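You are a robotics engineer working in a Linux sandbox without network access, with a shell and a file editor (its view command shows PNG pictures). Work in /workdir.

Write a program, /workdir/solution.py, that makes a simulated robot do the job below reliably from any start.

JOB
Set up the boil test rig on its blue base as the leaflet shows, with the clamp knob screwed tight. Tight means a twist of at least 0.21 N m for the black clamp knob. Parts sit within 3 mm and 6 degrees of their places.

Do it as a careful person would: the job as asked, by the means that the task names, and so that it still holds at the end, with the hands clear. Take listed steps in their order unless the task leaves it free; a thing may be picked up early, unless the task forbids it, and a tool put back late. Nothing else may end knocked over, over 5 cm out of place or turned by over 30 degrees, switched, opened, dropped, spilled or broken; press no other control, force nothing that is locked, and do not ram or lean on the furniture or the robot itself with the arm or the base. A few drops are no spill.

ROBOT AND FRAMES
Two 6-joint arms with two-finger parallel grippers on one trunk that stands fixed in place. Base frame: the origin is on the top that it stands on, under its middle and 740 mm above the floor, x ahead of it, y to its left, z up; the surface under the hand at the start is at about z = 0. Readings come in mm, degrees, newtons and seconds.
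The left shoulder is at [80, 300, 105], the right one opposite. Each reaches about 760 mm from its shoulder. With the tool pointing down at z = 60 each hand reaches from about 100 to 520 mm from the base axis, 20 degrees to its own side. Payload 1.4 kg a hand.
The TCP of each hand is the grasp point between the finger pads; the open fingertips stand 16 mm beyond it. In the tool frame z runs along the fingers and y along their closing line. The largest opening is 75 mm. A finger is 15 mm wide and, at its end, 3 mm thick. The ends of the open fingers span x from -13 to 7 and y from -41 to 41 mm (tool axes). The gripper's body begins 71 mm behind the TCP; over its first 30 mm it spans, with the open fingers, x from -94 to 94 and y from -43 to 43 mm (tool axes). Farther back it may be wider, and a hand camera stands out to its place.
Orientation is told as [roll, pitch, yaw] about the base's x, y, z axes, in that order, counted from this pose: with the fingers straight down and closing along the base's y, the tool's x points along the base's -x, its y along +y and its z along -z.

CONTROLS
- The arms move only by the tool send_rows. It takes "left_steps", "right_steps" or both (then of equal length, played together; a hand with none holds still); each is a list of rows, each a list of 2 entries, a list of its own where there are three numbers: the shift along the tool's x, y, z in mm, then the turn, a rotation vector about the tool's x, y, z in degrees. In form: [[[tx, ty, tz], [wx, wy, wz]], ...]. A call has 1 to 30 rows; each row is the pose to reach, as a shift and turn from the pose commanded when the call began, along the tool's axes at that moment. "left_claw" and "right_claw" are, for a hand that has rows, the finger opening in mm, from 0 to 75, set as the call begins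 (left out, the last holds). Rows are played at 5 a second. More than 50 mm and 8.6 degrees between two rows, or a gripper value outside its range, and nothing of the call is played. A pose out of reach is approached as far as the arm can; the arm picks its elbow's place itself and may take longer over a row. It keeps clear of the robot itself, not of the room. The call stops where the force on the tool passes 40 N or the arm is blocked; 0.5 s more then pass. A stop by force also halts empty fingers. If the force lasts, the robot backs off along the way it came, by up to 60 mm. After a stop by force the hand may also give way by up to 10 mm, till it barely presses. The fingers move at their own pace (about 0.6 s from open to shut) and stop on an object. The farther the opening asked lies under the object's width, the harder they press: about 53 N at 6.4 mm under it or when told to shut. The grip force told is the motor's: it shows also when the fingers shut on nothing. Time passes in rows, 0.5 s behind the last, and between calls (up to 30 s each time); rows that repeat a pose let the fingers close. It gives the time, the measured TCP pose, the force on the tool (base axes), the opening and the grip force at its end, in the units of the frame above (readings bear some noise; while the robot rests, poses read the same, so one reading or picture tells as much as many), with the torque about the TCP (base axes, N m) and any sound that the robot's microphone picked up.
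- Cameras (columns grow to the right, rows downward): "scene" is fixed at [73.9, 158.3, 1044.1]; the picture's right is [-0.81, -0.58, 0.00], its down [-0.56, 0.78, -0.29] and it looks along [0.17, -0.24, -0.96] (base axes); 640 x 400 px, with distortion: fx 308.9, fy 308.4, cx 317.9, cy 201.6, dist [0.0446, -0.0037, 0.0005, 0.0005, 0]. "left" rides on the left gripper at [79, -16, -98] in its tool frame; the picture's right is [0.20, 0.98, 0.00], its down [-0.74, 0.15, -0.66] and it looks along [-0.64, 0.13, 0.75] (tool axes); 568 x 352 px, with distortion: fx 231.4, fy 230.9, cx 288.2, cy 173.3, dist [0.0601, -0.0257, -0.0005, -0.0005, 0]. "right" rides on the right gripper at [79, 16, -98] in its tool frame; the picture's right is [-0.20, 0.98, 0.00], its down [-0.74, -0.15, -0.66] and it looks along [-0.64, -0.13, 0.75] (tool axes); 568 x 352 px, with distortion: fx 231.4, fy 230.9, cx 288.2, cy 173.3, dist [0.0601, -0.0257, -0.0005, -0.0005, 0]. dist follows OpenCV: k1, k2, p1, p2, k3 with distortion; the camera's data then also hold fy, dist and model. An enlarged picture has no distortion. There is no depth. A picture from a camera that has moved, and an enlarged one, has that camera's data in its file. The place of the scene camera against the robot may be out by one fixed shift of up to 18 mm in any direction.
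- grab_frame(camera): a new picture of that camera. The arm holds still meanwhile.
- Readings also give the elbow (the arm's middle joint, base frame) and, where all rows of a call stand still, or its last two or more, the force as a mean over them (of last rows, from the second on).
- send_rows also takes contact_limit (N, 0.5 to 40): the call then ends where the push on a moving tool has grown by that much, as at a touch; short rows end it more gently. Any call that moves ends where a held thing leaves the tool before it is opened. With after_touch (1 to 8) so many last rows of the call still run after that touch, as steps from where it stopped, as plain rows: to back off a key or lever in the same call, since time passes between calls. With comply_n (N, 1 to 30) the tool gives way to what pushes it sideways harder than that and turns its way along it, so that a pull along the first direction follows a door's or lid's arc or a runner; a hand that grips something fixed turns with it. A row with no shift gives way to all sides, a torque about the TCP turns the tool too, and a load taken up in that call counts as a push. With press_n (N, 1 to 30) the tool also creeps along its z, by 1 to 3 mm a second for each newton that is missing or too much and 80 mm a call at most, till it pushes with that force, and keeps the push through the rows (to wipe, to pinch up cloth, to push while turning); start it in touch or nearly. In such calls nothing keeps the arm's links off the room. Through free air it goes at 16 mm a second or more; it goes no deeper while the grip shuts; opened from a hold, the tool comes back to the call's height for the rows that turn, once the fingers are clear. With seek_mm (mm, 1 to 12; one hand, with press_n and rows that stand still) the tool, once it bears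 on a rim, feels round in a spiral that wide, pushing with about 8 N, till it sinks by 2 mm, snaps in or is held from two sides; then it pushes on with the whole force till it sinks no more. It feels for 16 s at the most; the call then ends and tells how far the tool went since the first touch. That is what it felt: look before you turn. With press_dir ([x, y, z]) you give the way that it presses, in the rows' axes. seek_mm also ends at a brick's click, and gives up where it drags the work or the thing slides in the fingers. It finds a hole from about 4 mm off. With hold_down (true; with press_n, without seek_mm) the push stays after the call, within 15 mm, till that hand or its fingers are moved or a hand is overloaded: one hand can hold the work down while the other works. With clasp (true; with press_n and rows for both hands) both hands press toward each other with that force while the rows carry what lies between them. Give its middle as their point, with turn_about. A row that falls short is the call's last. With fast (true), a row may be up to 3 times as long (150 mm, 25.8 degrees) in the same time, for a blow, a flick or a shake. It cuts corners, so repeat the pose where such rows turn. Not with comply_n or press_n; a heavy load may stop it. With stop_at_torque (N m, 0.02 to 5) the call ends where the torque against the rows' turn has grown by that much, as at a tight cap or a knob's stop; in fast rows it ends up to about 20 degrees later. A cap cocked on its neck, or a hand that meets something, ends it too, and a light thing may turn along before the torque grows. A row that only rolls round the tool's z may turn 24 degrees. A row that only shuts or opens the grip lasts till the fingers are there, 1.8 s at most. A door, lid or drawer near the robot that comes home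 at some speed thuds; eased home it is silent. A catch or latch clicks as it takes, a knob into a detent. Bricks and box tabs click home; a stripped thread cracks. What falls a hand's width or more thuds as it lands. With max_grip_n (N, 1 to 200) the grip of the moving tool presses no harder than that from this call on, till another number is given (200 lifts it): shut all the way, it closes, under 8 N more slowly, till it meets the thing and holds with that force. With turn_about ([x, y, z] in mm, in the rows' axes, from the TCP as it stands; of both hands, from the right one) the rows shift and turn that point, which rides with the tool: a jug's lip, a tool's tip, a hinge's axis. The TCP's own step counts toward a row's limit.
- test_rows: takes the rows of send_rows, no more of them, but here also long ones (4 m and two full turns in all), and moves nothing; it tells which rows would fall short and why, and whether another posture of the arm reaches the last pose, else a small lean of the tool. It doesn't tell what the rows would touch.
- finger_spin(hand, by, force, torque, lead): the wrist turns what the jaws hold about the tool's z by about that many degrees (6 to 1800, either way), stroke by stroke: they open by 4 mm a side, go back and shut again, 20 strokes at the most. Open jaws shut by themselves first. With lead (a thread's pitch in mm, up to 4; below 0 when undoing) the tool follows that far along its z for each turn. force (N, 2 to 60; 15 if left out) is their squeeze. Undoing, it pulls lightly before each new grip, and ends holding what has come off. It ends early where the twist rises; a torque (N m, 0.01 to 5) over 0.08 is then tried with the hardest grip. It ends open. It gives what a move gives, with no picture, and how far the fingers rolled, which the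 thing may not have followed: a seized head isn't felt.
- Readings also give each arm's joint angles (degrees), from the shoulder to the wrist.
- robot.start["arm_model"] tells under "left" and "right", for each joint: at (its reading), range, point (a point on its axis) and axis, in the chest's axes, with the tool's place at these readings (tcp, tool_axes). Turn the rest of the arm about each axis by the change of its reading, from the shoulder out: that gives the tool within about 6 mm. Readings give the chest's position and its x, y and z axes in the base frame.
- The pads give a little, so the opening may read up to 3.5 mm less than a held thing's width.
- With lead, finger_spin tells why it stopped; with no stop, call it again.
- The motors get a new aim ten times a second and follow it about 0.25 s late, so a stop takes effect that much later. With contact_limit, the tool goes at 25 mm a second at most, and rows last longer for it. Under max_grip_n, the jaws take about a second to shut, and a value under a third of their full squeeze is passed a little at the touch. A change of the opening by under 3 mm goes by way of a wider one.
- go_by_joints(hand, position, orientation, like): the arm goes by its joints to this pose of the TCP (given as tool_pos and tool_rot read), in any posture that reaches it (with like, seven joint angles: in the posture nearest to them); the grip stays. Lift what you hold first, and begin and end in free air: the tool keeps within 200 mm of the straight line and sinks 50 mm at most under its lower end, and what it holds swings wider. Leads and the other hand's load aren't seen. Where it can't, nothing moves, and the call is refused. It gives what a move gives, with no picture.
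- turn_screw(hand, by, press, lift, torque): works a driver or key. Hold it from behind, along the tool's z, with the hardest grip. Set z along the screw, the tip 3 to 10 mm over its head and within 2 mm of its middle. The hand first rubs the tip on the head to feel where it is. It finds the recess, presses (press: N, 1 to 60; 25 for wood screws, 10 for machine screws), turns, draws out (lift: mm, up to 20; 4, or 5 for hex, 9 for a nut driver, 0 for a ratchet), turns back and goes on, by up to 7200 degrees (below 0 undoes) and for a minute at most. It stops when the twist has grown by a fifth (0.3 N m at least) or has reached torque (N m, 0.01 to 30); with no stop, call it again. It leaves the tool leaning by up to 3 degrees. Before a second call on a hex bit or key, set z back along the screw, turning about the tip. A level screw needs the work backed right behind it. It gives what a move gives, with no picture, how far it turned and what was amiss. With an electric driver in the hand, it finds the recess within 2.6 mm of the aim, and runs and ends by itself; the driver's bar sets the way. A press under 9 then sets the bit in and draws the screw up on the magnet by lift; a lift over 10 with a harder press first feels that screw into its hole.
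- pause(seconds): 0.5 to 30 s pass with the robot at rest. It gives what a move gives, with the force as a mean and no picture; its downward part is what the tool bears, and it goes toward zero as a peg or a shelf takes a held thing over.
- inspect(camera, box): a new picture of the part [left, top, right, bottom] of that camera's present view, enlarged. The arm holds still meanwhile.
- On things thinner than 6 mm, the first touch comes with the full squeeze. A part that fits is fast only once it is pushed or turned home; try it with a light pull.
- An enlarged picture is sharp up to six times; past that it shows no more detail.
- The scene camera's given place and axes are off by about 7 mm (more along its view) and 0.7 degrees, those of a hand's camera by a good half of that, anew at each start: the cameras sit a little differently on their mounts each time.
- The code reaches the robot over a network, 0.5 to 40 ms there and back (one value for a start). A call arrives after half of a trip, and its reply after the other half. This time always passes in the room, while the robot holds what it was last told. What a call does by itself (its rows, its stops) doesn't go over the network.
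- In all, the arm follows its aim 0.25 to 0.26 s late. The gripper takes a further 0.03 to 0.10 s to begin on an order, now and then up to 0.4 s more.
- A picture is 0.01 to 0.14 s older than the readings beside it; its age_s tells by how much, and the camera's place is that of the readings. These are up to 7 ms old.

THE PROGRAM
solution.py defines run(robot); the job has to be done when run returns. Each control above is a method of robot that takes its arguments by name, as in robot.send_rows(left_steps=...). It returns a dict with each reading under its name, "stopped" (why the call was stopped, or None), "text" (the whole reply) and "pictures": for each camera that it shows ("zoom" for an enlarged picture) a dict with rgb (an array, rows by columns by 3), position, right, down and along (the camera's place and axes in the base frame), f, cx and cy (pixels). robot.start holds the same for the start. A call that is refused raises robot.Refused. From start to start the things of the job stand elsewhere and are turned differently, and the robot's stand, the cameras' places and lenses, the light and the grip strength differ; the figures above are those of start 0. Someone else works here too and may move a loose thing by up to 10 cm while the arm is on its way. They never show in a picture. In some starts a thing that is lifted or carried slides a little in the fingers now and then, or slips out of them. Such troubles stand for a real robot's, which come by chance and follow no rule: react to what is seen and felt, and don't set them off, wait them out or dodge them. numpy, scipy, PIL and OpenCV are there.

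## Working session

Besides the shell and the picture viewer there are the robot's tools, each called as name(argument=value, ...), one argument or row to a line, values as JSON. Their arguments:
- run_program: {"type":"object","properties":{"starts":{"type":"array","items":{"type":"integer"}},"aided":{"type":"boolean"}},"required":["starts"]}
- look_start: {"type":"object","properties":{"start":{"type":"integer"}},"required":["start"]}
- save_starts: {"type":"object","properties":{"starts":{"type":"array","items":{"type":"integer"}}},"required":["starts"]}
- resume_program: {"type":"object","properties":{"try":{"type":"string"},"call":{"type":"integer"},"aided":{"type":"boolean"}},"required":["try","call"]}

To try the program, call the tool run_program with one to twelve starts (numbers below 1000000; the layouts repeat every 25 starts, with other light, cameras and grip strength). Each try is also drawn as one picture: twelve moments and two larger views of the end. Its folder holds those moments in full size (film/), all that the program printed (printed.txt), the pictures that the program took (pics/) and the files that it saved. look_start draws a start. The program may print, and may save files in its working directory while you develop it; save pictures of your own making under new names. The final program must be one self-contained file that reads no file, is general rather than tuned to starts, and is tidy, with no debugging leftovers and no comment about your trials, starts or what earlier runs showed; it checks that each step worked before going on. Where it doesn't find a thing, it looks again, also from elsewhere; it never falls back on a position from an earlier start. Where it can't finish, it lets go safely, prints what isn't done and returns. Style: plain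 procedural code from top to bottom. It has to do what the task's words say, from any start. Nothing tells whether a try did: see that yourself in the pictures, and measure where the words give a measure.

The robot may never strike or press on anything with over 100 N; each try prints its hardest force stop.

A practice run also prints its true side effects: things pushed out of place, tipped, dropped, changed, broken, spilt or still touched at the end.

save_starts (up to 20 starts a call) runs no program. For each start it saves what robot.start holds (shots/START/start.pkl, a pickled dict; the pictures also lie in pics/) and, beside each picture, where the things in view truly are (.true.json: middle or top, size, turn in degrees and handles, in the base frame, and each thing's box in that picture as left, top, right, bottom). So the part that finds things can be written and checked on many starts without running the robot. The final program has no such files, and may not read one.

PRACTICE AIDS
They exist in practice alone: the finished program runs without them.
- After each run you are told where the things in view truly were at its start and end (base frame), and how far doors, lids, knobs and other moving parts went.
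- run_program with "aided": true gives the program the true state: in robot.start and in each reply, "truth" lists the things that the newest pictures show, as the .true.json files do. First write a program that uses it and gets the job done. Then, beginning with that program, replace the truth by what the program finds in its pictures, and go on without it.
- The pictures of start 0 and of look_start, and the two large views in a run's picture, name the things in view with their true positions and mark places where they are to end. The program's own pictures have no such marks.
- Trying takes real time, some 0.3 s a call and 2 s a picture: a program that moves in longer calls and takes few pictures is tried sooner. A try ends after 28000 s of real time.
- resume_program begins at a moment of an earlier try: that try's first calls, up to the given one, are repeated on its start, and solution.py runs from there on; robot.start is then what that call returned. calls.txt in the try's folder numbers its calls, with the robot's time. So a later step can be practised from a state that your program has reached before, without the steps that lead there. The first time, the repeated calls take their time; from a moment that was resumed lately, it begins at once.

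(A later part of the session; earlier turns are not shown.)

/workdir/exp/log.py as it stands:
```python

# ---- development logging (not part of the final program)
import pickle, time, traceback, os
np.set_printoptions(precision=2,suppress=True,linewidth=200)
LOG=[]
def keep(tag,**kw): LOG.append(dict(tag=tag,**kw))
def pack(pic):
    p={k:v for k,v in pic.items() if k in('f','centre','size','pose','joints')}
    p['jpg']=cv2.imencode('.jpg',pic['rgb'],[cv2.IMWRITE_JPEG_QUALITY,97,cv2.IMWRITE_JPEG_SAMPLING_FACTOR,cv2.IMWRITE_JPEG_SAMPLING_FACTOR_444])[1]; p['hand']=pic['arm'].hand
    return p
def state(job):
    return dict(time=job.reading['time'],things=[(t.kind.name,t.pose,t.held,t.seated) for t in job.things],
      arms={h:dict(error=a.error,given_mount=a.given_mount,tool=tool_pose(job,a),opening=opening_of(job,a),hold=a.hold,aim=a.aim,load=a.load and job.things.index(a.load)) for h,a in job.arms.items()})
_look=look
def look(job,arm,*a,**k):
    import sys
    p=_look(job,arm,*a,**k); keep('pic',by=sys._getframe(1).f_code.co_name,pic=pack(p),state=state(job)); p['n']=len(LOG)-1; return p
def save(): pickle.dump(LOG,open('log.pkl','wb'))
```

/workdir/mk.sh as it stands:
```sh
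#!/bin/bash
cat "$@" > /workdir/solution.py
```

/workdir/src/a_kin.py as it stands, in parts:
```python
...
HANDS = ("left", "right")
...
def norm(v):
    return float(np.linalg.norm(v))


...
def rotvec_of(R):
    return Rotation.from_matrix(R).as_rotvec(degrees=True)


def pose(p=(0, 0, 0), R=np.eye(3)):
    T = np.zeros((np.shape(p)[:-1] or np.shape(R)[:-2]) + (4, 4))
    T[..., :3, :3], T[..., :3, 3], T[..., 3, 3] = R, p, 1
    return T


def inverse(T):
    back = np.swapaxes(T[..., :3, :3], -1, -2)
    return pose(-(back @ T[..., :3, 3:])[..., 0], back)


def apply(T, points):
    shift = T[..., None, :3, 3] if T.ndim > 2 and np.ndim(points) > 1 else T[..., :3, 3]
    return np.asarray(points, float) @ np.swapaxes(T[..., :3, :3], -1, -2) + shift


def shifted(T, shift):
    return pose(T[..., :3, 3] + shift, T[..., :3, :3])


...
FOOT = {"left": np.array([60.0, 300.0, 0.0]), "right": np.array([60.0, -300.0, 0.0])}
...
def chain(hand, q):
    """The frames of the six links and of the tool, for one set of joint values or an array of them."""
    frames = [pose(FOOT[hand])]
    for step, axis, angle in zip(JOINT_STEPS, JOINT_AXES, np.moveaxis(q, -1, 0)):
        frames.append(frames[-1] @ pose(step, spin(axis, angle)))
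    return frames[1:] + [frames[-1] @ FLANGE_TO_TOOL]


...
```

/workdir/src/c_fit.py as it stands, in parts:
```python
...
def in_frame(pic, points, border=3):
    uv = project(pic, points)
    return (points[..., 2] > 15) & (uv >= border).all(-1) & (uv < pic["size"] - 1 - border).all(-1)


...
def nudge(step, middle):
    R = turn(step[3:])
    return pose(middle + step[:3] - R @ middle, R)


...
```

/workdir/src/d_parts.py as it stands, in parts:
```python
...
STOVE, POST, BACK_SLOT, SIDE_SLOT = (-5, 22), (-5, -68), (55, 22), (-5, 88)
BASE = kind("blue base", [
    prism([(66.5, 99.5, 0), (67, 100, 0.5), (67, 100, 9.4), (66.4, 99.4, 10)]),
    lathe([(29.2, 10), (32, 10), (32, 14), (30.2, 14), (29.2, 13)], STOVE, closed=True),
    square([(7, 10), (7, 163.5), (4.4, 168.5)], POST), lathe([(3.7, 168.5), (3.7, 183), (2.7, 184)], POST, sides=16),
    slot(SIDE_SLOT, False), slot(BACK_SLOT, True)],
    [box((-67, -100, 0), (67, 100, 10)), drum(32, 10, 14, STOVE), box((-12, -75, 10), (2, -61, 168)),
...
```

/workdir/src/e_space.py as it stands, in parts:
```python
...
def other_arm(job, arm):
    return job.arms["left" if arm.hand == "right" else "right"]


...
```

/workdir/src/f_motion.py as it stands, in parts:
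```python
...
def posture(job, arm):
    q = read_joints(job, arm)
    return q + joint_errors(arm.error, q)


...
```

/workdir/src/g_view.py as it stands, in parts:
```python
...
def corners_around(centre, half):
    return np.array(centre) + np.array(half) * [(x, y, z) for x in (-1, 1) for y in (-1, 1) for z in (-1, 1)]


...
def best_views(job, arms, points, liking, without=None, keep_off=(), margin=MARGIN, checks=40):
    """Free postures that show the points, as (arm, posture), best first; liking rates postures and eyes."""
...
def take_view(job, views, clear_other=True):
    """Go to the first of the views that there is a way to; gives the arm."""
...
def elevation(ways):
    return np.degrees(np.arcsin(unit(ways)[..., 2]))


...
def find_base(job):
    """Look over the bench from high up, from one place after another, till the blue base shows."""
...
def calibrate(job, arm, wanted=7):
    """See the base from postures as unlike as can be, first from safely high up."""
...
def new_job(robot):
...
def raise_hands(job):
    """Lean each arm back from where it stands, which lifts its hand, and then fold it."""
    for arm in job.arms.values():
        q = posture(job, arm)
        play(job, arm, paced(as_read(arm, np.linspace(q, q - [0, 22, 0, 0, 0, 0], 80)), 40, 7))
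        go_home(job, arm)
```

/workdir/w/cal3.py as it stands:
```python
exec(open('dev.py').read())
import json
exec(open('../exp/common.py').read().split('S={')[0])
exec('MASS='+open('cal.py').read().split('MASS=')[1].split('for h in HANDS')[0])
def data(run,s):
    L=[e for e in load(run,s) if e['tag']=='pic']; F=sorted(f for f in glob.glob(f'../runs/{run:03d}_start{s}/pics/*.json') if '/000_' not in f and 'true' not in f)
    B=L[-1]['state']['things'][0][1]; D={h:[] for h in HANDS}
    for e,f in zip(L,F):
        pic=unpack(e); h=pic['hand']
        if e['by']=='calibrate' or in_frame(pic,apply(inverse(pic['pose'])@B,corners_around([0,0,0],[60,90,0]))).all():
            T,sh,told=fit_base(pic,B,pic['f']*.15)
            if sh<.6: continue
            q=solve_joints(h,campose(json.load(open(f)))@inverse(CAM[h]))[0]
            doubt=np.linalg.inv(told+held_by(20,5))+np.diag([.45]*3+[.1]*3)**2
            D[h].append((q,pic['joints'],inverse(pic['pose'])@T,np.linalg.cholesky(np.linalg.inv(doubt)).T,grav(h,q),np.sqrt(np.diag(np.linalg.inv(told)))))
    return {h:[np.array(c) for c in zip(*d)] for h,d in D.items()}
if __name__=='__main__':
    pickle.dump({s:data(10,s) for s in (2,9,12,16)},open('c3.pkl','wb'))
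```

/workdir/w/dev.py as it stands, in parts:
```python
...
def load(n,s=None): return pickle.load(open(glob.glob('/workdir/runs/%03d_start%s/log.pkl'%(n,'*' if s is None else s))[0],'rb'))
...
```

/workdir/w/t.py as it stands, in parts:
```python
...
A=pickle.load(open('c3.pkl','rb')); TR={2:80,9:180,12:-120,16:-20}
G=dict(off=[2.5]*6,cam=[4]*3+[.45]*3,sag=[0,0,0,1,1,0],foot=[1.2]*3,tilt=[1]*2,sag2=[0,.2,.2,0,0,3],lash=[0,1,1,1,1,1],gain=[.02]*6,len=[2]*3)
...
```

View /workdir/start0/pics/000_scene.png

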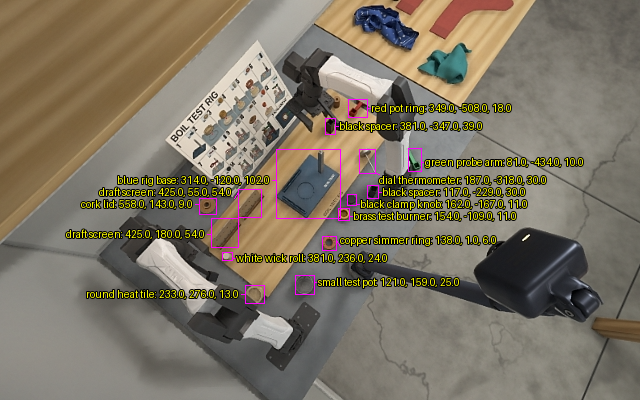

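```bash
cd /workdir && cat w/t.py; cat exp/common.py | head -60; cat shots/2/pics/000_scene.true.json | head -c 5000
```

```text
exec(open('cal3.py').read().split('if __name')[0])
from scipy.optimize import least_squares
A=pickle.load(open('c3.pkl','rb')); TR={2:80,9:180,12:-120,16:-20}
G=dict(off=[2.5]*6,cam=[4]*3+[.45]*3,sag=[0,0,0,1,1,0],foot=[1.2]*3,tilt=[1]*2,sag2=[0,.2,.2,0,0,3],lash=[0,1,1,1,1,1],gain=[.02]*6,len=[2]*3)
def run(use,show=False):
  out=[]
  for s,D in A.items():
    sd=np.concatenate([np.array(G[k],float)*(k in use) for k in G]); n=len(sd); ix={}; i=0
    for k in G: ix[k]=slice(i,i+len(G[k])); i+=len(G[k])
    def f(x,raw=False):
        B=pose([314,TR[s],9])@nudge(np.r_[x[0],x[1],0,0,0,x[2]],0*X); o=[]
        for h,y in zip(HANDS,x[3:].reshape(2,-1)):
            q,q2,seen,W,g,_=D[h]; e=y*sd; E={k:e[v] for k,v in ix.items()}
            qq=q+E['off']+(E['sag']+E['sag2'])*g+E['lash']*np.tanh(g/.03)+E['gain']*q
            F=chain(h,qq); C=F[-1]@CAM[h]@nudge(E['cam'],0*X)
            C=shifted(C,F[1][:,:3,2]*E['len'][0]+F[2][:,:3,0]*E['len'][1]+F[3][:,:3,0]*E['len'][2])
            C=nudge(np.r_[E['foot'],E['tilt'],0],FOOT[h])@C
            off=inverse(C@seen)@B; m=np.hstack([apply(off,BASE.middle)-BASE.middle,rotvec_of(off[:,:3,:3])])
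            o+=[m] if raw else [(W@m[...,None]).ravel(),y]
        return np.vstack(o) if raw else np.concatenate(o)
    x=np.zeros(3+2*n)
    for it in range(4):
        r=f(x); J=np.column_stack([f(x+.01*d)-r for d in np.eye(len(x))])/.01; x-=np.linalg.lstsq(J,r,rcond=None)[0]
    out.append((f(x)**2).sum())
    if show:
        print(s,'base',x[:3],'rms',np.sqrt((f(x,True)**2).mean(0)),'mean',f(x,True).mean(0),len(f(x,True)))
        for y in x[3:].reshape(2,-1): print('   ',*[k+str((y*sd)[ix[k]]) for k in use])
  print(use,np.round(out))
b=['off','cam','sag','foot']
run(b)
for k in ('tilt','sag2','lash','gain','len'): run(b+[k])
run(list(G),True); print(A[16]['left'][5])

import pickle, time, os
np.set_printoptions(precision=2,suppress=True,linewidth=200)
CAM={'left':pose([79,-16.3,-98],Rotation.from_matrix([[0.2032,-0.7382,-0.6432],[0.9791,0.1535,0.1333],[0,-0.6568,0.7541]]).as_matrix()),
     'right':pose([79,16.3,-98],Rotation.from_matrix([[-0.2032,-0.7382,-0.6432],[0.9791,-0.1535,-0.1333],[0,-0.6568,0.7541]]).as_matrix())}
S={'cmd':{},'log':[]}
def begin(robot):
    S['robot']=robot; S['r']=robot.start
    for h in HANDS: S['cmd'][h]=tool_reading(h,robot.start)
def call(name,tag=None,**kw):
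    t=time.time(); r=getattr(S['robot'],name)(**kw)
    if 'left_tool_pos' in r: S['r']=r
    e={k:v for k,v in r.items() if k!='pictures'}
    e.update(call=name,kw=kw,tag=tag,real=time.time()-t,state={k:v for k,v in S['r'].items() if k not in('pictures','text','truth')},cmd=dict(S['cmd']))
    e['pictures']={c:{**p,'rgb':cv2.imencode('.png',p['rgb'])[1]} for c,p in r.get('pictures',{}).items()}
    S['log'].append(e)
    return r
def save(): pickle.dump(S['log'],open('log.pkl','wb'))
def now(h): return tool_reading(h,S['r'])
def rows(h,poses,**kw):
    for i in range(0,len(poses),30):
        Ci=inverse(S['cmd'][h]); ps=poses[i:i+30]
        rs=[[(Ci@P)[:3,3].tolist(),rotvec_of((Ci@P)[:3,:3]).tolist()] for P in ps]
        S['cmd'][h]=ps[-1]
        k=dict(kw); 
        if 'claw' in k: k[h+'_claw']=k.pop('claw')
        r=call('send_rows',**{h+'_steps':rs},**k)
        if r['stopped']: print('STOP',r['stopped']); break
    return r
def line(h,T,step=30,hold=0,**kw):
    A=S['cmd'][h]; d,a=gap(A,T); n=max(1,math.ceil(max(d/step,a/7)))
    return rows(h,[between(A,T,(i+1)/n) for i in range(n)]+[T]*hold,**kw)
def jmove(h,T,**kw):
    qa=solve_joints(h,S['cmd'][h])[0]; qb,m=solve_joints(h,T); assert m>0,(qb,m)
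    n=1
    while True:
        P=[chain(h,qa+(qb-qa)*i/n)[-1] for i in range(n+1)]
        g=np.array([gap(P[i],P[i+1]) for i in range(n)])
        if g[:,0].max()<45 and g[:,1].max()<8: break
        n+=1
    return rows(h,P[1:],**kw)
def view_pose(h,eye,at,up_px=-60,near=None):
    best=None
    d=unit(np.array(at,float)-eye); a=unit(np.cross(d,X+.01*Y))
    for roll in range(0,360,5):
        r=turn(d*roll)@a; R=np.array([r,np.cross(d,r),d]).T@turn(X*math.degrees(math.atan(up_px/231)))
        T=pose(eye,R)@inverse(CAM[h]); q,m=solve_joints(h,T)
        c=min(m,10)-0.03*abs(q[5]-(near or 0))-0.03*abs(q[4])
        if m>2 and (best is None or c>best[0]): best=(c,T)
def zoom(cam,pt,size,tag=None):
    if cam=='scene': p=S['robot'].start['pictures']['scene']; C=pose(p['position'],np.array([p['right'],p['down'],p['along']]).T)
    else: p=S['robot'].start['pictures'][cam]; C=now(cam)@CAM[cam]
    v=apply(inverse(C),pt); u=p['f']*v[:2]/v[2]+[p['cx'],p['cy']]; H,W=p['rgb'].shape[:2]
    h=max(p['f']*size/v[2],H/6); h=min(h,H); w=h*W/H
    l=np.clip(u[0]-w/2,0,W-w); t=np.clip(u[1]-h/2,0,H-h)
    return call('inspect',tag,camera=cam,box=[int(l),int(t),int(l+w),int(t+h)])
{"time_s": 0.0, "things": [{"name": "round heat tile", "centre": [359.0, 419.0, 16.0], "size": [56.0, 56.0, 14.0], "yaw": 87.0, "tilt": 0, "foot_top_z": [9.0, 23.0], "box": [234, 80, 256, 98]}, {"name": "brass test burner", "centre": [374.0, 350.0, 20.0], "size": [40.0, 40.0, 22.0], "yaw": -108.0, "tilt": 0, "foot_top_z": [9.0, 31.0], "box": [258, 91, 274, 108]}, {"name": "white wick roll", "centre": [520.0, 316.0, 11.0], "size": [22.0, 22.0, 30.0], "yaw": 90.0, "tilt": 90, "foot_top_z": [-2.0, 24.0], "box": [311, 76, 324, 88]}, {"name": "copper simmer ring", "centre": [399.0, -78.0, 15.0], "size": [46.0, 46.0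, 12.0], "yaw": -82.0, "tilt": 0, "foot_top_z": [9.0, 21.0], "box": [385, 186, 406, 206]}, {"name": "black spacer", "centre": [268.0, -282.0, 39.0], "size": [23.0, 23.0, 59.0], "yaw": -163.0, "tilt": 0, "foot_top_z": [9.0, 68.0], "box": [423, 282, 440, 305]}, {"name": "red pot ring", "centre": [39.0, -140.0, 10.0], "size": [134.0, 66.0, 20.0], "yaw": 6.0, "tilt": 0, "foot_top_z": [0.0, 20.0], "box": [259, 291, 318, 353]}, {"name": "small test pot", "centre": [130.0, 162.0, 25.0], "size": [56.0, 56.0, 50.0], "yaw": -16.0, "tilt": 0, "foot_top_z": [0.0, 50.0], "box": [218, 177, 247, 211]}, {"name": "cork lid", "centre": [361.0, 511.0, 9.0], "size": [58.0, 58.0, 17.0], "yaw": -54.0, "tilt": 0, "foot_top_z": [0.0, 17.0], "box": [215, 66, 237, 82]}, {"name": "orange probe bung", "centre": [199.0, 8.0, 18.0], "size": [22.0, 22.0, 17.0], "yaw": 139.0, "tilt": 0, "foot_top_z": [9.0, 26.0], "box": [297, 215, 307, 227]}, {"name": "green probe arm", "centre": [470.0, -257.0, 19.0], "size": [110.0, 23.0, 20.0], "yaw": -89.0, "tilt": 0, "foot_top_z": [9.0, 29.0], "box": [458, 215, 509, 250]}, {"name": "dial thermometer", "centre": [180.0, -67.0, 21.0], "size": [42.0, 42.0, 88.0], "yaw": -147.0, "tilt": 90, "foot_top_z": [0.0, 42.0], "box": [296, 235, 340, 255]}, {"name": "draft screen", "centre": [425.0, 255.0, 54.0], "size": [92.0, 2.0, 90.0], "yaw": -90.0, "tilt": 2, "foot_top_z": [9.0, 99.0], "box": [293, 76, 319, 119]}, {"name": "draft screen", "centre": [425.0, 380.0, 54.0], "size": [92.0, 2.0, 90.0], "yaw": -90.0, "tilt": 2, "foot_top_z": [9.0, 99.0], "box": [262, 54, 285, 93]}, {"name": "black clamp knob", "centre": [216.0, -361.0, 11.0], "size": [32.0, 32.0, 22.0], "yaw": 31.0, "tilt": 0, "foot_top_z": [0.0, 22.0], "box": [432, 334, 451, 354]}, {"name": "boil test rig board",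 "centre": [344.0, 80.0, 25.0], "size": [760.0, 300.0, 49.0], "yaw": -90.0, "tilt": 0, "foot_top_z": [0.0, 49.0], "box": [192, 63, 501, 331]}, {"name": "blue rig base", "centre": [314.0, 80.0, 102.0], "size": [200.0, 134.0, 186.0], "yaw": -90.0, "tilt": 0, "foot_top_z": [9.0, 195.0], "box": [269, 134, 371, 218]}]}
```

```bash
cd /workdir/w && time python t.py; ls ../runs/010_start16/pics | head -8; cat ../runs/010_start16/pics/$(ls ../runs/010_start16/pics | grep json | sed -n 9p); grep -n "def grav" -A12 cal.py; grep -n MASS= cal.py
```

```text
['off', 'cam', 'sag', 'foot'] [336. 262. 705. 716.]
['off', 'cam', 'sag', 'foot', 'tilt'] [198. 202. 599. 649.]
['off', 'cam', 'sag', 'foot', 'sag2'] [235. 226. 598. 650.]
['off', 'cam', 'sag', 'foot', 'lash'] [267. 205. 530. 611.]
['off', 'cam', 'sag', 'foot', 'gain'] [183. 178. 464. 557.]
['off', 'cam', 'sag', 'foot', 'len'] [270. 247. 648. 673.]
2 base [-1.96  4.97  1.88] rms [0.69 0.71 0.68 0.32 0.13 0.17] mean [ 0.04 -0.07 -0.14  0.1  -0.02  0.02] 17
    off[ 1.07  0.08 -0.53 -0.82 -1.9  -2.24] cam[-0.02  0.37 -4.33 -0.22 -0.2  -0.26] sag[ 0.   -0.   -0.    0.9  -0.64 -0.  ] foot[ 0.05 -2.15 -1.08] tilt[ 0.1  -0.98] sag2[0.   0.05 0.25 0.   0.   0.  ] lash[-0.    0.34 -0.08 -0.13  0.1   0.  ] gain[-0.   -0.    0.    0.02 -0.01 -0.  ] len[-0.23 -2.04  0.31]
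    off[ 1.09  0.63  0.32 -3.01 -0.79 -6.7 ] cam[ 3.04  3.7   0.67 -0.73  0.14 -0.27] sag[ 0.    0.   -0.    0.68  0.67 -0.  ] foot[-0.05  2.15 -0.66] tilt[ 0.18 -0.68] sag2[-0.   -0.02  0.06  0.    0.    0.  ] lash[ 0.    0.29  0.05 -0.48  0.11  0.  ] gain[-0.    0.01 -0.    0.    0.01  0.  ] len[-0.42 -0.81 -1.16]
9 base [-0.69 -0.83  0.08] rms [0.58 0.7  0.75 0.49 0.25 0.27] mean [-0.1  -0.14  0.15  0.08  0.03  0.05] 18
    off[ 0.    0.38  0.31 -0.49  0.7   0.26] cam[ 4.65 -2.23 -0.34 -0.33  0.23  0.05] sag[-0.   -0.   -0.    0.64 -0.66  0.  ] foot[ 0.01  0.23 -0.76] tilt[-0.02 -0.86] sag2[-0.    0.04 -0.04 -0.    0.    0.  ] lash[ 0.    0.09  0.05 -0.08  0.21  0.  ] gain[-0.    0.01  0.01  0.   -0.01 -0.  ] len[-0.85 -0.93  1.14]
    off[ 0.42 -0.02 -1.96 -0.3   2.   -2.11] cam[-1.74  2.79 -1.11 -0.03  0.49  0.4 ] sag[-0.   -0.    0.    0.28  0.36  0.  ] foot[-0.01 -0.23  0.15] tilt[-0.1 -0.8] sag2[-0.    0.12  0.44  0.   -0.   -0.  ] lash[ 0.   -0.   -0.31 -0.05  0.33 -0.  ] gain[ 0.   -0.02 -0.   -0.    0.   -0.  ] len[ 0.4  -0.29  1.13]
12 base [-12.47 -11.65  -1.54] rms [0.64 0.61 1.21 0.27 0.47 0.47] mean [-0.   -0.11 -0.22 -0.03 -0.1   0.01] 16
    off[-2.24  1.38 -0.61 -0.69  0.11  1.45] cam[ 2.04  1.78  3.51 -0.16  0.09  0.06] sag[ 0.   -0.   -0.    0.64 -0.5  -0.  ] foot[-0.09 -1.08 -0.98] tilt[-0.44 -1.07] sag2[ 0.    0.06  0.11 -0.   -0.   -0.  ] lash[ 0.    0.22 -0.1  -0.11  0.51 -0.  ] gain[-0.01 -0.    0.    0.   -0.   -0.  ] len[-0.19  0.12 -0.05]
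    off[-1.92 -1.66  0.01 -0.   -0.37  1.09] cam[ 0.28  2.73 -0.85  0.98  0.07  0.1 ] sag[-0.    0.    0.    2.07 -1.21 -0.  ] foot[ 0.09  1.08 -1.47] tilt[ 0.01 -0.43] sag2[-0.    0.32  0.07  0.    0.    0.  ] lash[-0.    0.57  0.    0.    0.4  -0.  ] gain[-0.   -0.02  0.01  0.02 -0.02 -0.  ] len[-4.45 -2.59  1.9 ]
16 base [-18.75  -5.54  -0.37] rms [1.32 1.46 1.63 0.35 0.43 0.24] mean [ 0.04  0.06 -0.1  -0.02  0.05  0.02] 17
    off[-0.57  0.02  2.    1.86  1.03  0.67] cam[ 5.98 -2.32 -1.73  0.17  0.28  0.06] sag[ 0.   -0.   -0.    0.67 -0.27  0.  ] foot[-0.05 -1.28 -1.37] tilt[-0.22 -0.77] sag2[-0.    0.01 -0.17  0.    0.   -0.  ] lash[-0.    0.63  0.32  0.3   0.15  0.  ] gain[-0.    0.01  0.    0.   -0.01  0.  ] len[ 0.64 -0.42 -0.36]
    off[-1.69  0.21  0.27  0.45 -0.25 -3.01] cam[-4.43  0.41 -6.85 -0.55 -0.01  0.01] sag[ 0.   -0.   -0.    1.26 -0.68 -0.  ] foot[ 0.05  1.28 -1.68] tilt[-0.53 -0.72] sag2[-0.    0.38  0.34 -0.   -0.   -0.  ] lash[ 0.   -0.8   0.04  0.07  0.34  0.  ] gain[0.   0.01 0.03 0.03 0.01 0.  ] len[-0.11 -2.37  2.49]
['off', 'cam', 'sag', 'foot', 'tilt', 'sag2', 'lash', 'gain', 'len'] [102.  69. 308. 419.]
[[0.96 1.03 2.01 0.7  0.58 0.43]
 [0.34 0.73 0.88 0.51 0.24 0.21]
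 [0.49 0.42 0.85 0.3  0.29 0.2 ]
 [0.54 0.29 0.72 0.2  0.32 0.21]
 [0.27 0.46 0.64 0.27 0.18 0.17]
 [0.24 0.38 0.4  0.24 0.14 0.15]
 [0.67 0.7  0.83 0.28 0.28 0.26]
 [0.27 0.8  0.81 0.26 0.2  0.2 ]]
000_left.json
000_left.png
000_right.json
000_right.png
000_scene.json
000_scene.png
008_zoom.json
008_zoom.png
{"position": [235.5, 42.1, 322.7], "right": [0.3385, -0.9224, 0.186], "down": [-0.939, -0.3187, 0.1289], "along": [-0.0597, -0.2183, -0.9741], "f": 387.9, "cx": 144.9, "cy": 283.1, "age_s": 0.025}8:def grav(h,q):
9-    F=chain(h,q); t=np.zeros(6)
10-    for j in range(6):
11-        ax=F[j][:3,:3]@JOINT_AXES[j]
12-        for i,m,c in MASS:
13-            if i>=j: t[j]+=np.cross(apply(F[i],c)-F[j][:3,3],-Z*9.81*m/1000)@ax
14-    return t
15-for h in HANDS:
16-    D=[(r,m) for r,m in zip(res,meta) if m[0]==h]
17-    Q=[];G=[];S=[];O=[]
18-    for r,m in D:
19-        Tr=tool_reading(h,m[1]); q=solve_joints(h,m[2]@inverse(CAM[h]))[0]; q=solve_joints(h,Tr)[0]
20-        qc=solve_joints(h,m[3][h])[0]
7:MASS=[(1,1.47,[0,0,132]),(2,.98,[122,0,54]),(3,.47,[55,0,30]),(4,.40,[30,0,0]),(5,.6,[85,0,0])]
real	0m4.648s
user	0m8.861s
sys	0m0.060s
```

```bash
cd /workdir/w && cat > t2.py <<'E'
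exec(open('t.py').read().split("b=['off'")[0])
use=['off','cam','sag','foot']
for s in (16,12):
    D=A[s]
    sd=np.concatenate([np.array(G[k],float)*(k in use) for k in G]); n=len(sd); ix={}; i=0
    for k in G: ix[k]=slice(i,i+len(G[k])); i+=len(G[k])
    B=pose([314,TR[s],9])
    for h in HANDS:
        q,q2,seen,W,g,sg=D[h]
        def f(y,raw=False):
            e=y*sd; E={k:e[v] for k,v in ix.items()}
            qq=q+E['off']+(E['sag']+E['sag2'])*g
            C=chain(h,qq)[-1]@CAM[h]@nudge(E['cam'],0*X)
            C=nudge(np.r_[E['foot'],E['tilt'],0],FOOT[h])@C
            off=inverse(B)@C@seen; m=np.hstack([apply(off,BASE.middle)-BASE.middle,rotvec_of(off[:,:3,:3])])
            return (m,C) if raw else np.r_[(W@m[...,None]).ravel(),y]
        x=np.zeros(n)
        for it in range(4):
            r=f(x); J=np.column_stack([f(x+.01*d)-r for d in np.eye(len(x))])/.01; x-=np.linalg.lstsq(J,r,rcond=None)[0]
        m,C=f(x,True); print(s,h,(f(x)**2).sum(),*[k+str((x*sd)[ix[k]]) for k in use])
        for a,b,c,d in zip(q,m,C,q2): print('  ',a.round().astype(int),b.round(1),c[:3,3].round().astype(int),(d-a).round(1))
E
python t2.py; python - <<'E'
import json
for s in (16,12):
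    t=json.load(open(f'/workdir/shots/{s}/pics/000_scene.true.json'))
    print([x for x in t['things'] if 'base' in x['name'] or 'board' in x['name']])
E
```

```text
16 left 230.7993996985802 off[ 0.66  0.7  -0.15  3.7   1.06  1.31] cam[ 5.88 -3.62 -0.93  0.23  0.59  0.37] sag[ 0.   -0.   -0.    0.    0.06 -0.  ] foot[ 8.07  2.04 -2.73]
   [-30 -18 -10  66  30 -99] [-2.  -1.5  2.4 -0.4 -0.2 -0.2] [170  81 496] [-0.2 -0.2  0.1  0.  -0.2 -0.2]
   [ -18  -18   26   18   37 -101] [-0.7  2.1  1.3 -0.2 -0.3  0. ] [271  93 378] [-0.1 -0.1 -0.1  0.3 -0.1  0. ]
   [-51 -21 -12  65   6 -96] [-0.4 -1.1  1.3  0.2 -0.3 -0. ] [105  49 472] [-0.3 -0.   0.   0.  -0.2 -0.2]
   [ -88  -28   28   17  -48 -102] [-0.2 -0.7  2.9  0.1  0.4  0.9] [ 51 -56 350] [-0.3  0.1 -0.   0.  -0.2 -0.1]
   [-62 -51  31  68 -15 106] [ 0.7 -0.9 -1.5  1.   0.5  0.3] [246 266 335] [-0.2  0.1 -0.1  0.1 -0.1 -0.2]
   [-82   6   4  78 -35  87] [-1.  -0.9  1.3 -0.2  0.4 -0. ] [253  40 317] [-0.1  0.1 -0.2  0.1  0.1 -0.1]
   [-61 -33  24  70 -23 -26] [ 1.5  0.6 -1.6  0.2 -0.   0.4] [ 78 217 227] [-0.4 -0.  -0.   0.2 -0.1 -0.3]
   [ 38 -10  27  72  61 -98] [-1.2  2.5  1.6  0.2 -0.4  0.3] [342 366 350] [-0.  -0.1 -0.1  0.3 -0.1  0.1]
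16 right 766.3317822802653 off[-1.38 -0.13  2.94  3.15 -0.05 -3.39] cam[-3.74 -1.69 -4.35 -0.63 -0.02 -0.04] sag[ 0.   -0.   -0.   -0.05 -1.08 -0.  ] foot[13.96  6.58 -0.81]
   [-13  -3   1  53 -64  84] [-4.3 -4.5 -1.9  0.  -0.2 -0.2] [ 337 -243  430] [ 0.1 -0.3  0.6 -0.5  0.1  0.3]
   [ 29 -14 -12  67   5 -97] [ 0.7  0.2 -0.6  0.5  0.2  0.3] [ 360 -292  426] [-0.1 -0.   0.4 -0.2 -0.1  0.1]
   [ 109  -43   43   30   64 -104] [-0.1 -0.9 -2.7 -0.1  0.9 -0.6] [ 155 -170  371] [-0.3 -0.1  0.4 -0.4 -0.3 -0.2]
   [107 -12  -3  77  62 -72] [ 0.4  1.2  1.2  0.   0.8 -0.4] [ 143 -119  458] [-0.2 -0.1  0.3 -0.4 -0.1 -0.1]
   [ 69 -22  -3  51   6  88] [ 4.7  0.1  0.4  0.1  0.5 -0.7] [ 61  -9 418] [ 0.2 -0.2  0.5 -0.3  0.2  0. ]
   [-35 -63  67  21 -70 108] [ 1.  -1.3  4.9 -0.1 -1.1  0. ] [ 168 -235  303] [ 0.2 -0.3  0.3 -0.   0.2  0.1]
   [-12 -54  21  66 -31 -71] [ 1.5  1.  -2.7  0.1  0.6  0.4] [ 164 -385  277] [ 0.1 -0.2  0.5 -0.3  0.   0.1]
   [ 31  -8 -28  70 -10 103] [-1.4 -0.4  0.1 -0.4  0.5 -0.1] [241 -44 501] [ 0.2 -0.2  0.5 -0.4  0.2  0.1]
   [ 36 -16   2  66 -40  94] [-4.9  3.4 -0.7  1.4 -1.   0.3] [169 -55 433] [ 0.2 -0.1  0.4 -0.4  0.2  0.3]
12 left 131.09439625376467 off[ 0.04  1.12 -0.14 -0.    0.08  1.74] cam[0.91 3.79 1.44 0.02 0.19 0.2 ] sag[-0.    0.    0.    0.24  0.57 -0.  ] foot[-0.23  2.35 -1.42]
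   [-31 -19 -10  67  30 -99] [-0.8 -0.2  1.  -0.2  0.9 -0.4] [168  82 498] [ 0.2 -0.  -0.1  0.2  0.2  0.1]
   [-50   2 -13  57  18 -84] [-1.1 -0.8  0.9 -0.3  0.3 -0.5] [171 -40 394] [-0.  -0.2  0.2 -0.1  0.  -0.1]
   [-91  -1   5  33 -46 107] [ 0.7  1.1  1.4 -0.3  0.3 -0.1] [186 -11 404] [ 0.  -0.2  0.1  0.2  0.1 -0.1]
   [-91  -9  37  -5 -48 -95] [-0.4 -0.1  1.  -0.   1.2  0.3] [  27 -120  234] [-0.1 -0.1  0.1  0.1 -0.1 -0.1]
   [-29 -38  40  27  60 -27] [ 2.1  1.  -0.4  0.1  0.4 -0. ] [106 173 250] [ 0.3 -0.1  0.1  0.2  0.3  0.2]
   [-49 -34  25  76   1  97] [-0.1  0.8 -0.1  0.5  0.5 -0.4] [261 255 285] [ 0.5 -0.1 -0.1  0.2  0.3  0.5]
   [-104  -18    1   80  -18   -8] [ 0.  -1.6 -0.  -0.   0.6 -0.2] [ 25 188 299] [-0.1 -0.2  0.1  0.1  0.  -0.1]
   [-80  -5   3  29 -28 -95] [ 1.  -0.2  1.4  0.   0.9  0.3] [  61 -126  361] [-0.1 -0.1  0.1  0.1 -0.1 -0.1]
12 right 659.2704244563463 off[-0.55 -0.42  0.05  3.43 -0.35  0.83] cam[-0.1  -0.8   7.71  0.79  0.16  0.2 ] sag[-0.    0.    0.   -0.15  1.84 -0.  ] foot[ 9.37  1.67 -3.97]
   [ -8 -17  12  52 -51  74] [-0.3  0.   1.7  0.3 -0.2 -0.2] [ 275 -193  399] [-0.  -0.1  0.5 -0.4  0.  -0. ]
   [-52  -8 -11  79 -71  84] [ 0.   0.5 -1.9 -0.1  0.2 -0.6] [ 274 -383  513] [ 0.  -0.2  0.6 -0.5  0.1  0.2]
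   [ 74 -29  11  77   5  28] [-0.5  2.3  2.4  0.5  0.9 -0.1] [  34 -192  283] [-0.2 -0.4  0.7 -0.3 -0.2 -0.1]
   [ 105  -32   14   75   47 -103] [-3.1 -1.  -1.1  0.2  0.5 -0.4] [ 171 -147  426] [-0.2 -0.3  0.4 -0.3 -0.2 -0.3]
   [ 65 -58  17  76  43 -56] [ 3.9 -2.3  0.2 -1.7 -0.7  1.5] [ 151 -398  340] [-32.9  -2.9   3.   -9.4 -28.6 -18.9]
   [-42 -15  29  67 -62  50] [-1.6 -0.9  0.6  0.4  0.3 -0.5] [ 252 -310  327] [ 0.  -0.   0.3 -0.5  0.1  0.2]
   [-42 -63  60  29 -53 105] [-0.8 -0.5 -0.   0.5 -0.1  0. ] [ 208 -255  321] [ 0.2 -0.1  0.4 -0.4  0.2  0.1]
   [  6  10 -30  74 -45  82] [ 0.2  0.5  3.2  0.6 -0.  -0.4] [ 352 -134  468] [-0.  -0.2  0.7 -0.4  0.1 -0.1]
[{'name': 'blue rig base', 'centre': [314.0, -20.0, 102.0], 'size': [200.0, 134.0, 186.0], 'yaw': -90.0, 'tilt': 0, 'foot_top_z': [9.0, 195.0], 'box': [277, 128, 366, 207]}, {'name': 'boil test rig board', 'centre': [344.0, -20.0, 25.0], 'size': [760.0, 300.0, 49.0], 'yaw': -90.0, 'tilt': 0, 'foot_top_z': [0.0, 49.0], 'box': [182, 49, 478, 285]}]
[]
```

```bash
cd /workdir && cat > exp/e6.py <<'E'
def run2(robot):
    job=new_job(robot); raise_hands(job)
    arm=find_base(job)
    for a in (arm,other_arm(job,arm)): calibrate(job,a,4)
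    job.leaflet.pose=shifted(job.base.pose,[195,-25,-9]); B=job.base.pose.copy()
    points=apply(B,[(x,y,5) for x in (-75,75) for y in (-108,108)]+[(*POST,100),(*POST,180)])
    for arm in job.arms.values():
      for n in range(30):
        def liking(_,q,eyes):
            ways,tips=eyes-points[:4].mean(0),chain(arm.hand,q)[-1][:,:3,3]
            fresh=np.min([np.linalg.norm((q-seen)/(25,20,20,25,30,70),axis=1) for seen in arm.visited],0)
            return np.minimum(fresh,3)*1.2-(elevation(ways)<25)*3-((tips[:,2]<120)|(tips[:,0]>B[0,3]+130))*9-(q[:,1]<-50)*9
        before=posture(job,arm)
        try: take_view(job,best_views(job,[arm],points,liking,job.base,margin=25,checks=6))
        except Trouble as e: print(e); continue
        arm.visited.append(posture(job,arm)); job.reading=robot.pause(seconds=.5)
        keep('view',hand=arm.hand,before=before,reading={k:v for k,v in job.reading.items() if k not in('text','pictures')})
        p=look(job,arm); look(job,arm,points)
        for c in [(x,y,0) for x in(-120,180) for y in(-380,380)]+[(*POST,150)]:
            w=apply(B,c)
            if in_frame(arm.lens,apply(inverse(p['pose']),w),12): look(job,arm,corners_around(w,(45,45,10)))
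    print(job.reading['time'],len(LOG))
E
./mk.sh src/[a-g]_*.py exp/log.py exp/e6.py
```

```text
(no output)
```

run_program(
  starts=[16,12,2],
)

```text
start 16: the program crashed; ended at 0 s after 0 calls; force stops 0; side effects: none; picture: runs/012_start16/film.png
truly, at the start (base frame, mm): round heat tile middle [294.0, 382.0, 12.0], turned -82.0 degrees; brass test burner middle [402.0, 402.0, 11.0], turned 50.0 degrees; white wick roll middle [573.0, 262.0, 15.0], turned -167.0 degrees; copper simmer ring middle [140.0, 161.0, 6.0], turned 154.0 degrees; black spacer middle [155.0, -346.0, 30.0], turned -84.0 degrees; black spacer middle [304.0, -449.0, 12.0], turned -177.0 degrees; red pot ring middle [481.0, -434.0, 15.0], turned 140.0 degrees; small test pot middle [176.0, 269.0, 30.0], turned -171.0 degrees; cork lid middle [111.0, 2.0, 9.0], turned -7.0 degrees; orange probe bung middle [277.0, -532.0, 9.0], turned -143.0 degrees; green probe arm middle [390.0, -198.0, 19.0], turned 173.0 degrees; dial thermometer middle [178.0, -254.0, 30.0], turned 120.0 degrees; draft screen middle [425.0, 155.0, 54.0], turned -90.0 degrees; draft screen middle [425.0, 280.0, 54.0], turned -90.0 degrees; blue rig base middle [314.0, -20.0, 102.0], turned -90.0 degrees; boil test rig board middle [344.0, -20.0, 25.0], turned -90.0 degrees
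truly, at the end (base frame, mm): round heat tile middle [294.0, 382.0, 12.0], turned -82.0 degrees; brass test burner middle [402.0, 402.0, 11.0], turned 50.0 degrees; white wick roll middle [573.0, 262.0, 15.0], turned -167.0 degrees; copper simmer ring middle [140.0, 161.0, 6.0], turned 154.0 degrees; black spacer middle [155.0, -346.0, 30.0], turned -84.0 degrees; black spacer middle [304.0, -449.0, 12.0], turned -177.0 degrees; red pot ring middle [481.0, -434.0, 15.0], turned 140.0 degrees; small test pot middle [176.0, 269.0, 30.0], turned -171.0 degrees; cork lid middle [111.0, 2.0, 9.0], turned -7.0 degrees; orange probe bung middle [277.0, -532.0, 9.0], turned -143.0 degrees; green probe arm middle [390.0, -198.0, 19.0], turned 173.0 degrees; dial thermometer middle [178.0, -254.0, 30.0], turned 120.0 degrees; draft screen middle [425.0, 155.0, 54.0], turned -90.0 degrees; draft screen middle [425.0, 280.0, 54.0], turned -90.0 degrees; blue rig base middle [314.0, -20.0, 102.0], turned -90.0 degrees; boil test rig board middle [344.0, -20.0, 25.0], turned -90.0 degrees
Traceback (most recent call last):
KeyError: 'run'

start 12: the program crashed; ended at 0 s after 0 calls; force stops 0; side effects: none; picture: runs/012_start12/film.png
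truly, at the start (base frame, mm): round heat tile middle [135.0, 67.0, 7.0], turned -178.0 degrees; brass test burner middle [366.0, 24.0, 20.0], turned 124.0 degrees; white wick roll middle [125.0, -80.0, 15.0], turned 71.0 degrees; copper simmer ring middle [196.0, -190.0, 15.0], turned 94.0 degrees; black spacer middle [417.0, -181.0, 39.0], turned 99.0 degrees; black spacer middle [203.0, -16.0, 39.0], turned -6.0 degrees; red pot ring middle [428.0, -490.0, 19.0], turned -177.0 degrees; small test pot middle [242.0, 285.0, 30.0], turned -179.0 degrees; cork lid middle [273.0, 90.0, 18.0], turned -151.0 degrees; orange probe bung middle [553.0, -441.0, 9.0], turned -109.0 degrees; green probe arm middle [387.0, -269.0, 19.0], turned 158.0 degrees; dial thermometer middle [140.0, -429.0, 12.0], turned 126.0 degrees; draft screen middle [425.0, 55.0, 54.0], turned -90.0 degrees; draft screen middle [425.0, 180.0, 54.0], turned -90.0 degrees; black clamp knob middle [412.0, -585.0, 11.0], turned 150.0 degrees; teal pack towel middle [165.0, -862.0, 21.0]
truly, at the end (base frame, mm): round heat tile middle [135.0, 67.0, 7.0], turned -178.0 degrees; brass test burner middle [366.0, 24.0, 20.0], turned 124.0 degrees; white wick roll middle [125.0, -80.0, 15.0], turned 71.0 degrees; copper simmer ring middle [196.0, -190.0, 15.0], turned 94.0 degrees; black spacer middle [417.0, -181.0, 39.0], turned 99.0 degrees; black spacer middle [203.0, -16.0, 39.0], turned -6.0 degrees; red pot ring middle [428.0, -490.0, 19.0], turned -177.0 degrees; small test pot middle [242.0, 285.0, 30.0], turned -179.0 degrees; cork lid middle [273.0, 90.0, 18.0], turned -151.0 degrees; orange probe bung middle [553.0, -441.0, 9.0], turned -109.0 degrees; green probe arm middle [387.0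, -269.0, 19.0], turned 158.0 degrees; dial thermometer middle [140.0, -429.0, 12.0], turned 126.0 degrees; draft screen middle [425.0, 55.0, 54.0], turned -90.0 degrees; draft screen middle [425.0, 180.0, 54.0], turned -90.0 degrees; black clamp knob middle [412.0, -585.0, 11.0], turned 150.0 degrees; teal pack towel middle [165.0, -862.0, 21.0]
Traceback (most recent call last):
KeyError: 'run'

start 2: the program crashed; ended at 0 s after 0 calls; force stops 0; side effects: none; picture: runs/012_start2/film.png
truly, at the start (base frame, mm): round heat tile middle [359.0, 419.0, 16.0], turned 87.0 degrees; brass test burner middle [374.0, 350.0, 20.0], turned -108.0 degrees; white wick roll middle [520.0, 316.0, 11.0], turned 90.0 degrees; copper simmer ring middle [399.0, -78.0, 15.0], turned -82.0 degrees; black spacer middle [268.0, -282.0, 39.0], turned -163.0 degrees; red pot ring middle [39.0, -140.0, 10.0], turned 6.0 degrees; small test pot middle [130.0, 162.0, 25.0], turned -16.0 degrees; cork lid middle [361.0, 511.0, 9.0], turned -54.0 degrees; orange probe bung middle [199.0, 8.0, 18.0], turned 139.0 degrees; green probe arm middle [470.0, -257.0, 19.0], turned -89.0 degrees; dial thermometer middle [180.0, -67.0, 21.0], turned -147.0 degrees; draft screen middle [425.0, 255.0, 54.0], turned -90.0 degrees; draft screen middle [425.0, 380.0, 54.0], turned -90.0 degrees; black clamp knob middle [216.0, -361.0, 11.0], turned 31.0 degrees; boil test rig board middle [344.0, 80.0, 25.0], turned -90.0 degrees; blue rig base middle [314.0, 80.0, 102.0], turned -90.0 degrees
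truly, at the end (base frame, mm): round heat tile middle [359.0, 419.0, 16.0], turned 87.0 degrees; brass test burner middle [374.0, 350.0, 20.0], turned -108.0 degrees; white wick roll middle [520.0, 316.0, 11.0], turned 90.0 degrees; copper simmer ring middle [399.0, -78.0, 15.0], turned -82.0 degrees; black spacer middle [268.0, -282.0, 39.0], turned -163.0 degrees; red pot ring middle [39.0, -140.0, 10.0], turned 6.0 degrees; small test pot middle [130.0, 162.0, 25.0], turned -16.0 degrees; cork lid middle [361.0, 511.0, 9.0], turned -54.0 degrees; orange probe bung middle [199.0, 8.0, 18.0], turned 139.0 degrees; green probe arm middle [470.0, -257.0, 19.0], turned -89.0 degrees; dial thermometer middle [180.0, -67.0, 21.0], turned -147.0 degrees; draft screen middle [425.0, 255.0, 54.0], turned -90.0 degrees; draft screen middle [425.0, 380.0, 54.0], turned -90.0 degrees; black clamp knob middle [216.0, -361.0, 11.0], turned 31.0 degrees; boil test rig board middle [344.0, 80.0, 25.0], turned -90.0 degrees; blue rig base middle [314.0, 80.0, 102.0], turned -90.0 degrees
Traceback (most recent call last):
KeyError: 'run'
```

```bash
cd /workdir && cat > w/lint.py <<'E'
import sys,ast,builtins,symtable
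src=open('/workdir/solution.py').read(); top=symtable.symtable(src,'s','exec')
defined={s.get_name() for s in top.get_symbols() if s.is_assigned() or s.is_imported() or s.is_namespace()}|set(dir(builtins)); used=set()
def walk(t):
    for s in t.get_symbols():
        if s.is_referenced() and (s.is_global() or t is top):
            used.add(s.get_name())
            if s.get_name() not in defined: print('UNDEFINED',s.get_name(),'in',t.get_name())
    for c in t.get_children(): walk(c)
walk(top)
if 'run' not in defined: print('NO run()')
if len(sys.argv)>1: print('unused:',sorted(defined-used-set(dir(builtins))))
E
cat > mk.sh <<'E'
#!/bin/bash
cat "$@" > /workdir/solution.py; python /workdir/w/lint.py
E
cat > exp/wrap.py <<'E'
def run(robot):
    try: run2(robot)
    finally: save()
E
tail -3 exp/log.py; ./mk.sh src/[a-g]_*.py exp/log.py exp/wrap.py exp/e6.py
```

```text
    import sys
    p=_look(job,arm,*a,**k); keep('pic',by=sys._getframe(1).f_code.co_name,pic=pack(p),state=state(job)); p['n']=len(LOG)-1; return p
def save(): pickle.dump(LOG,open('log.pkl','wb'))
```

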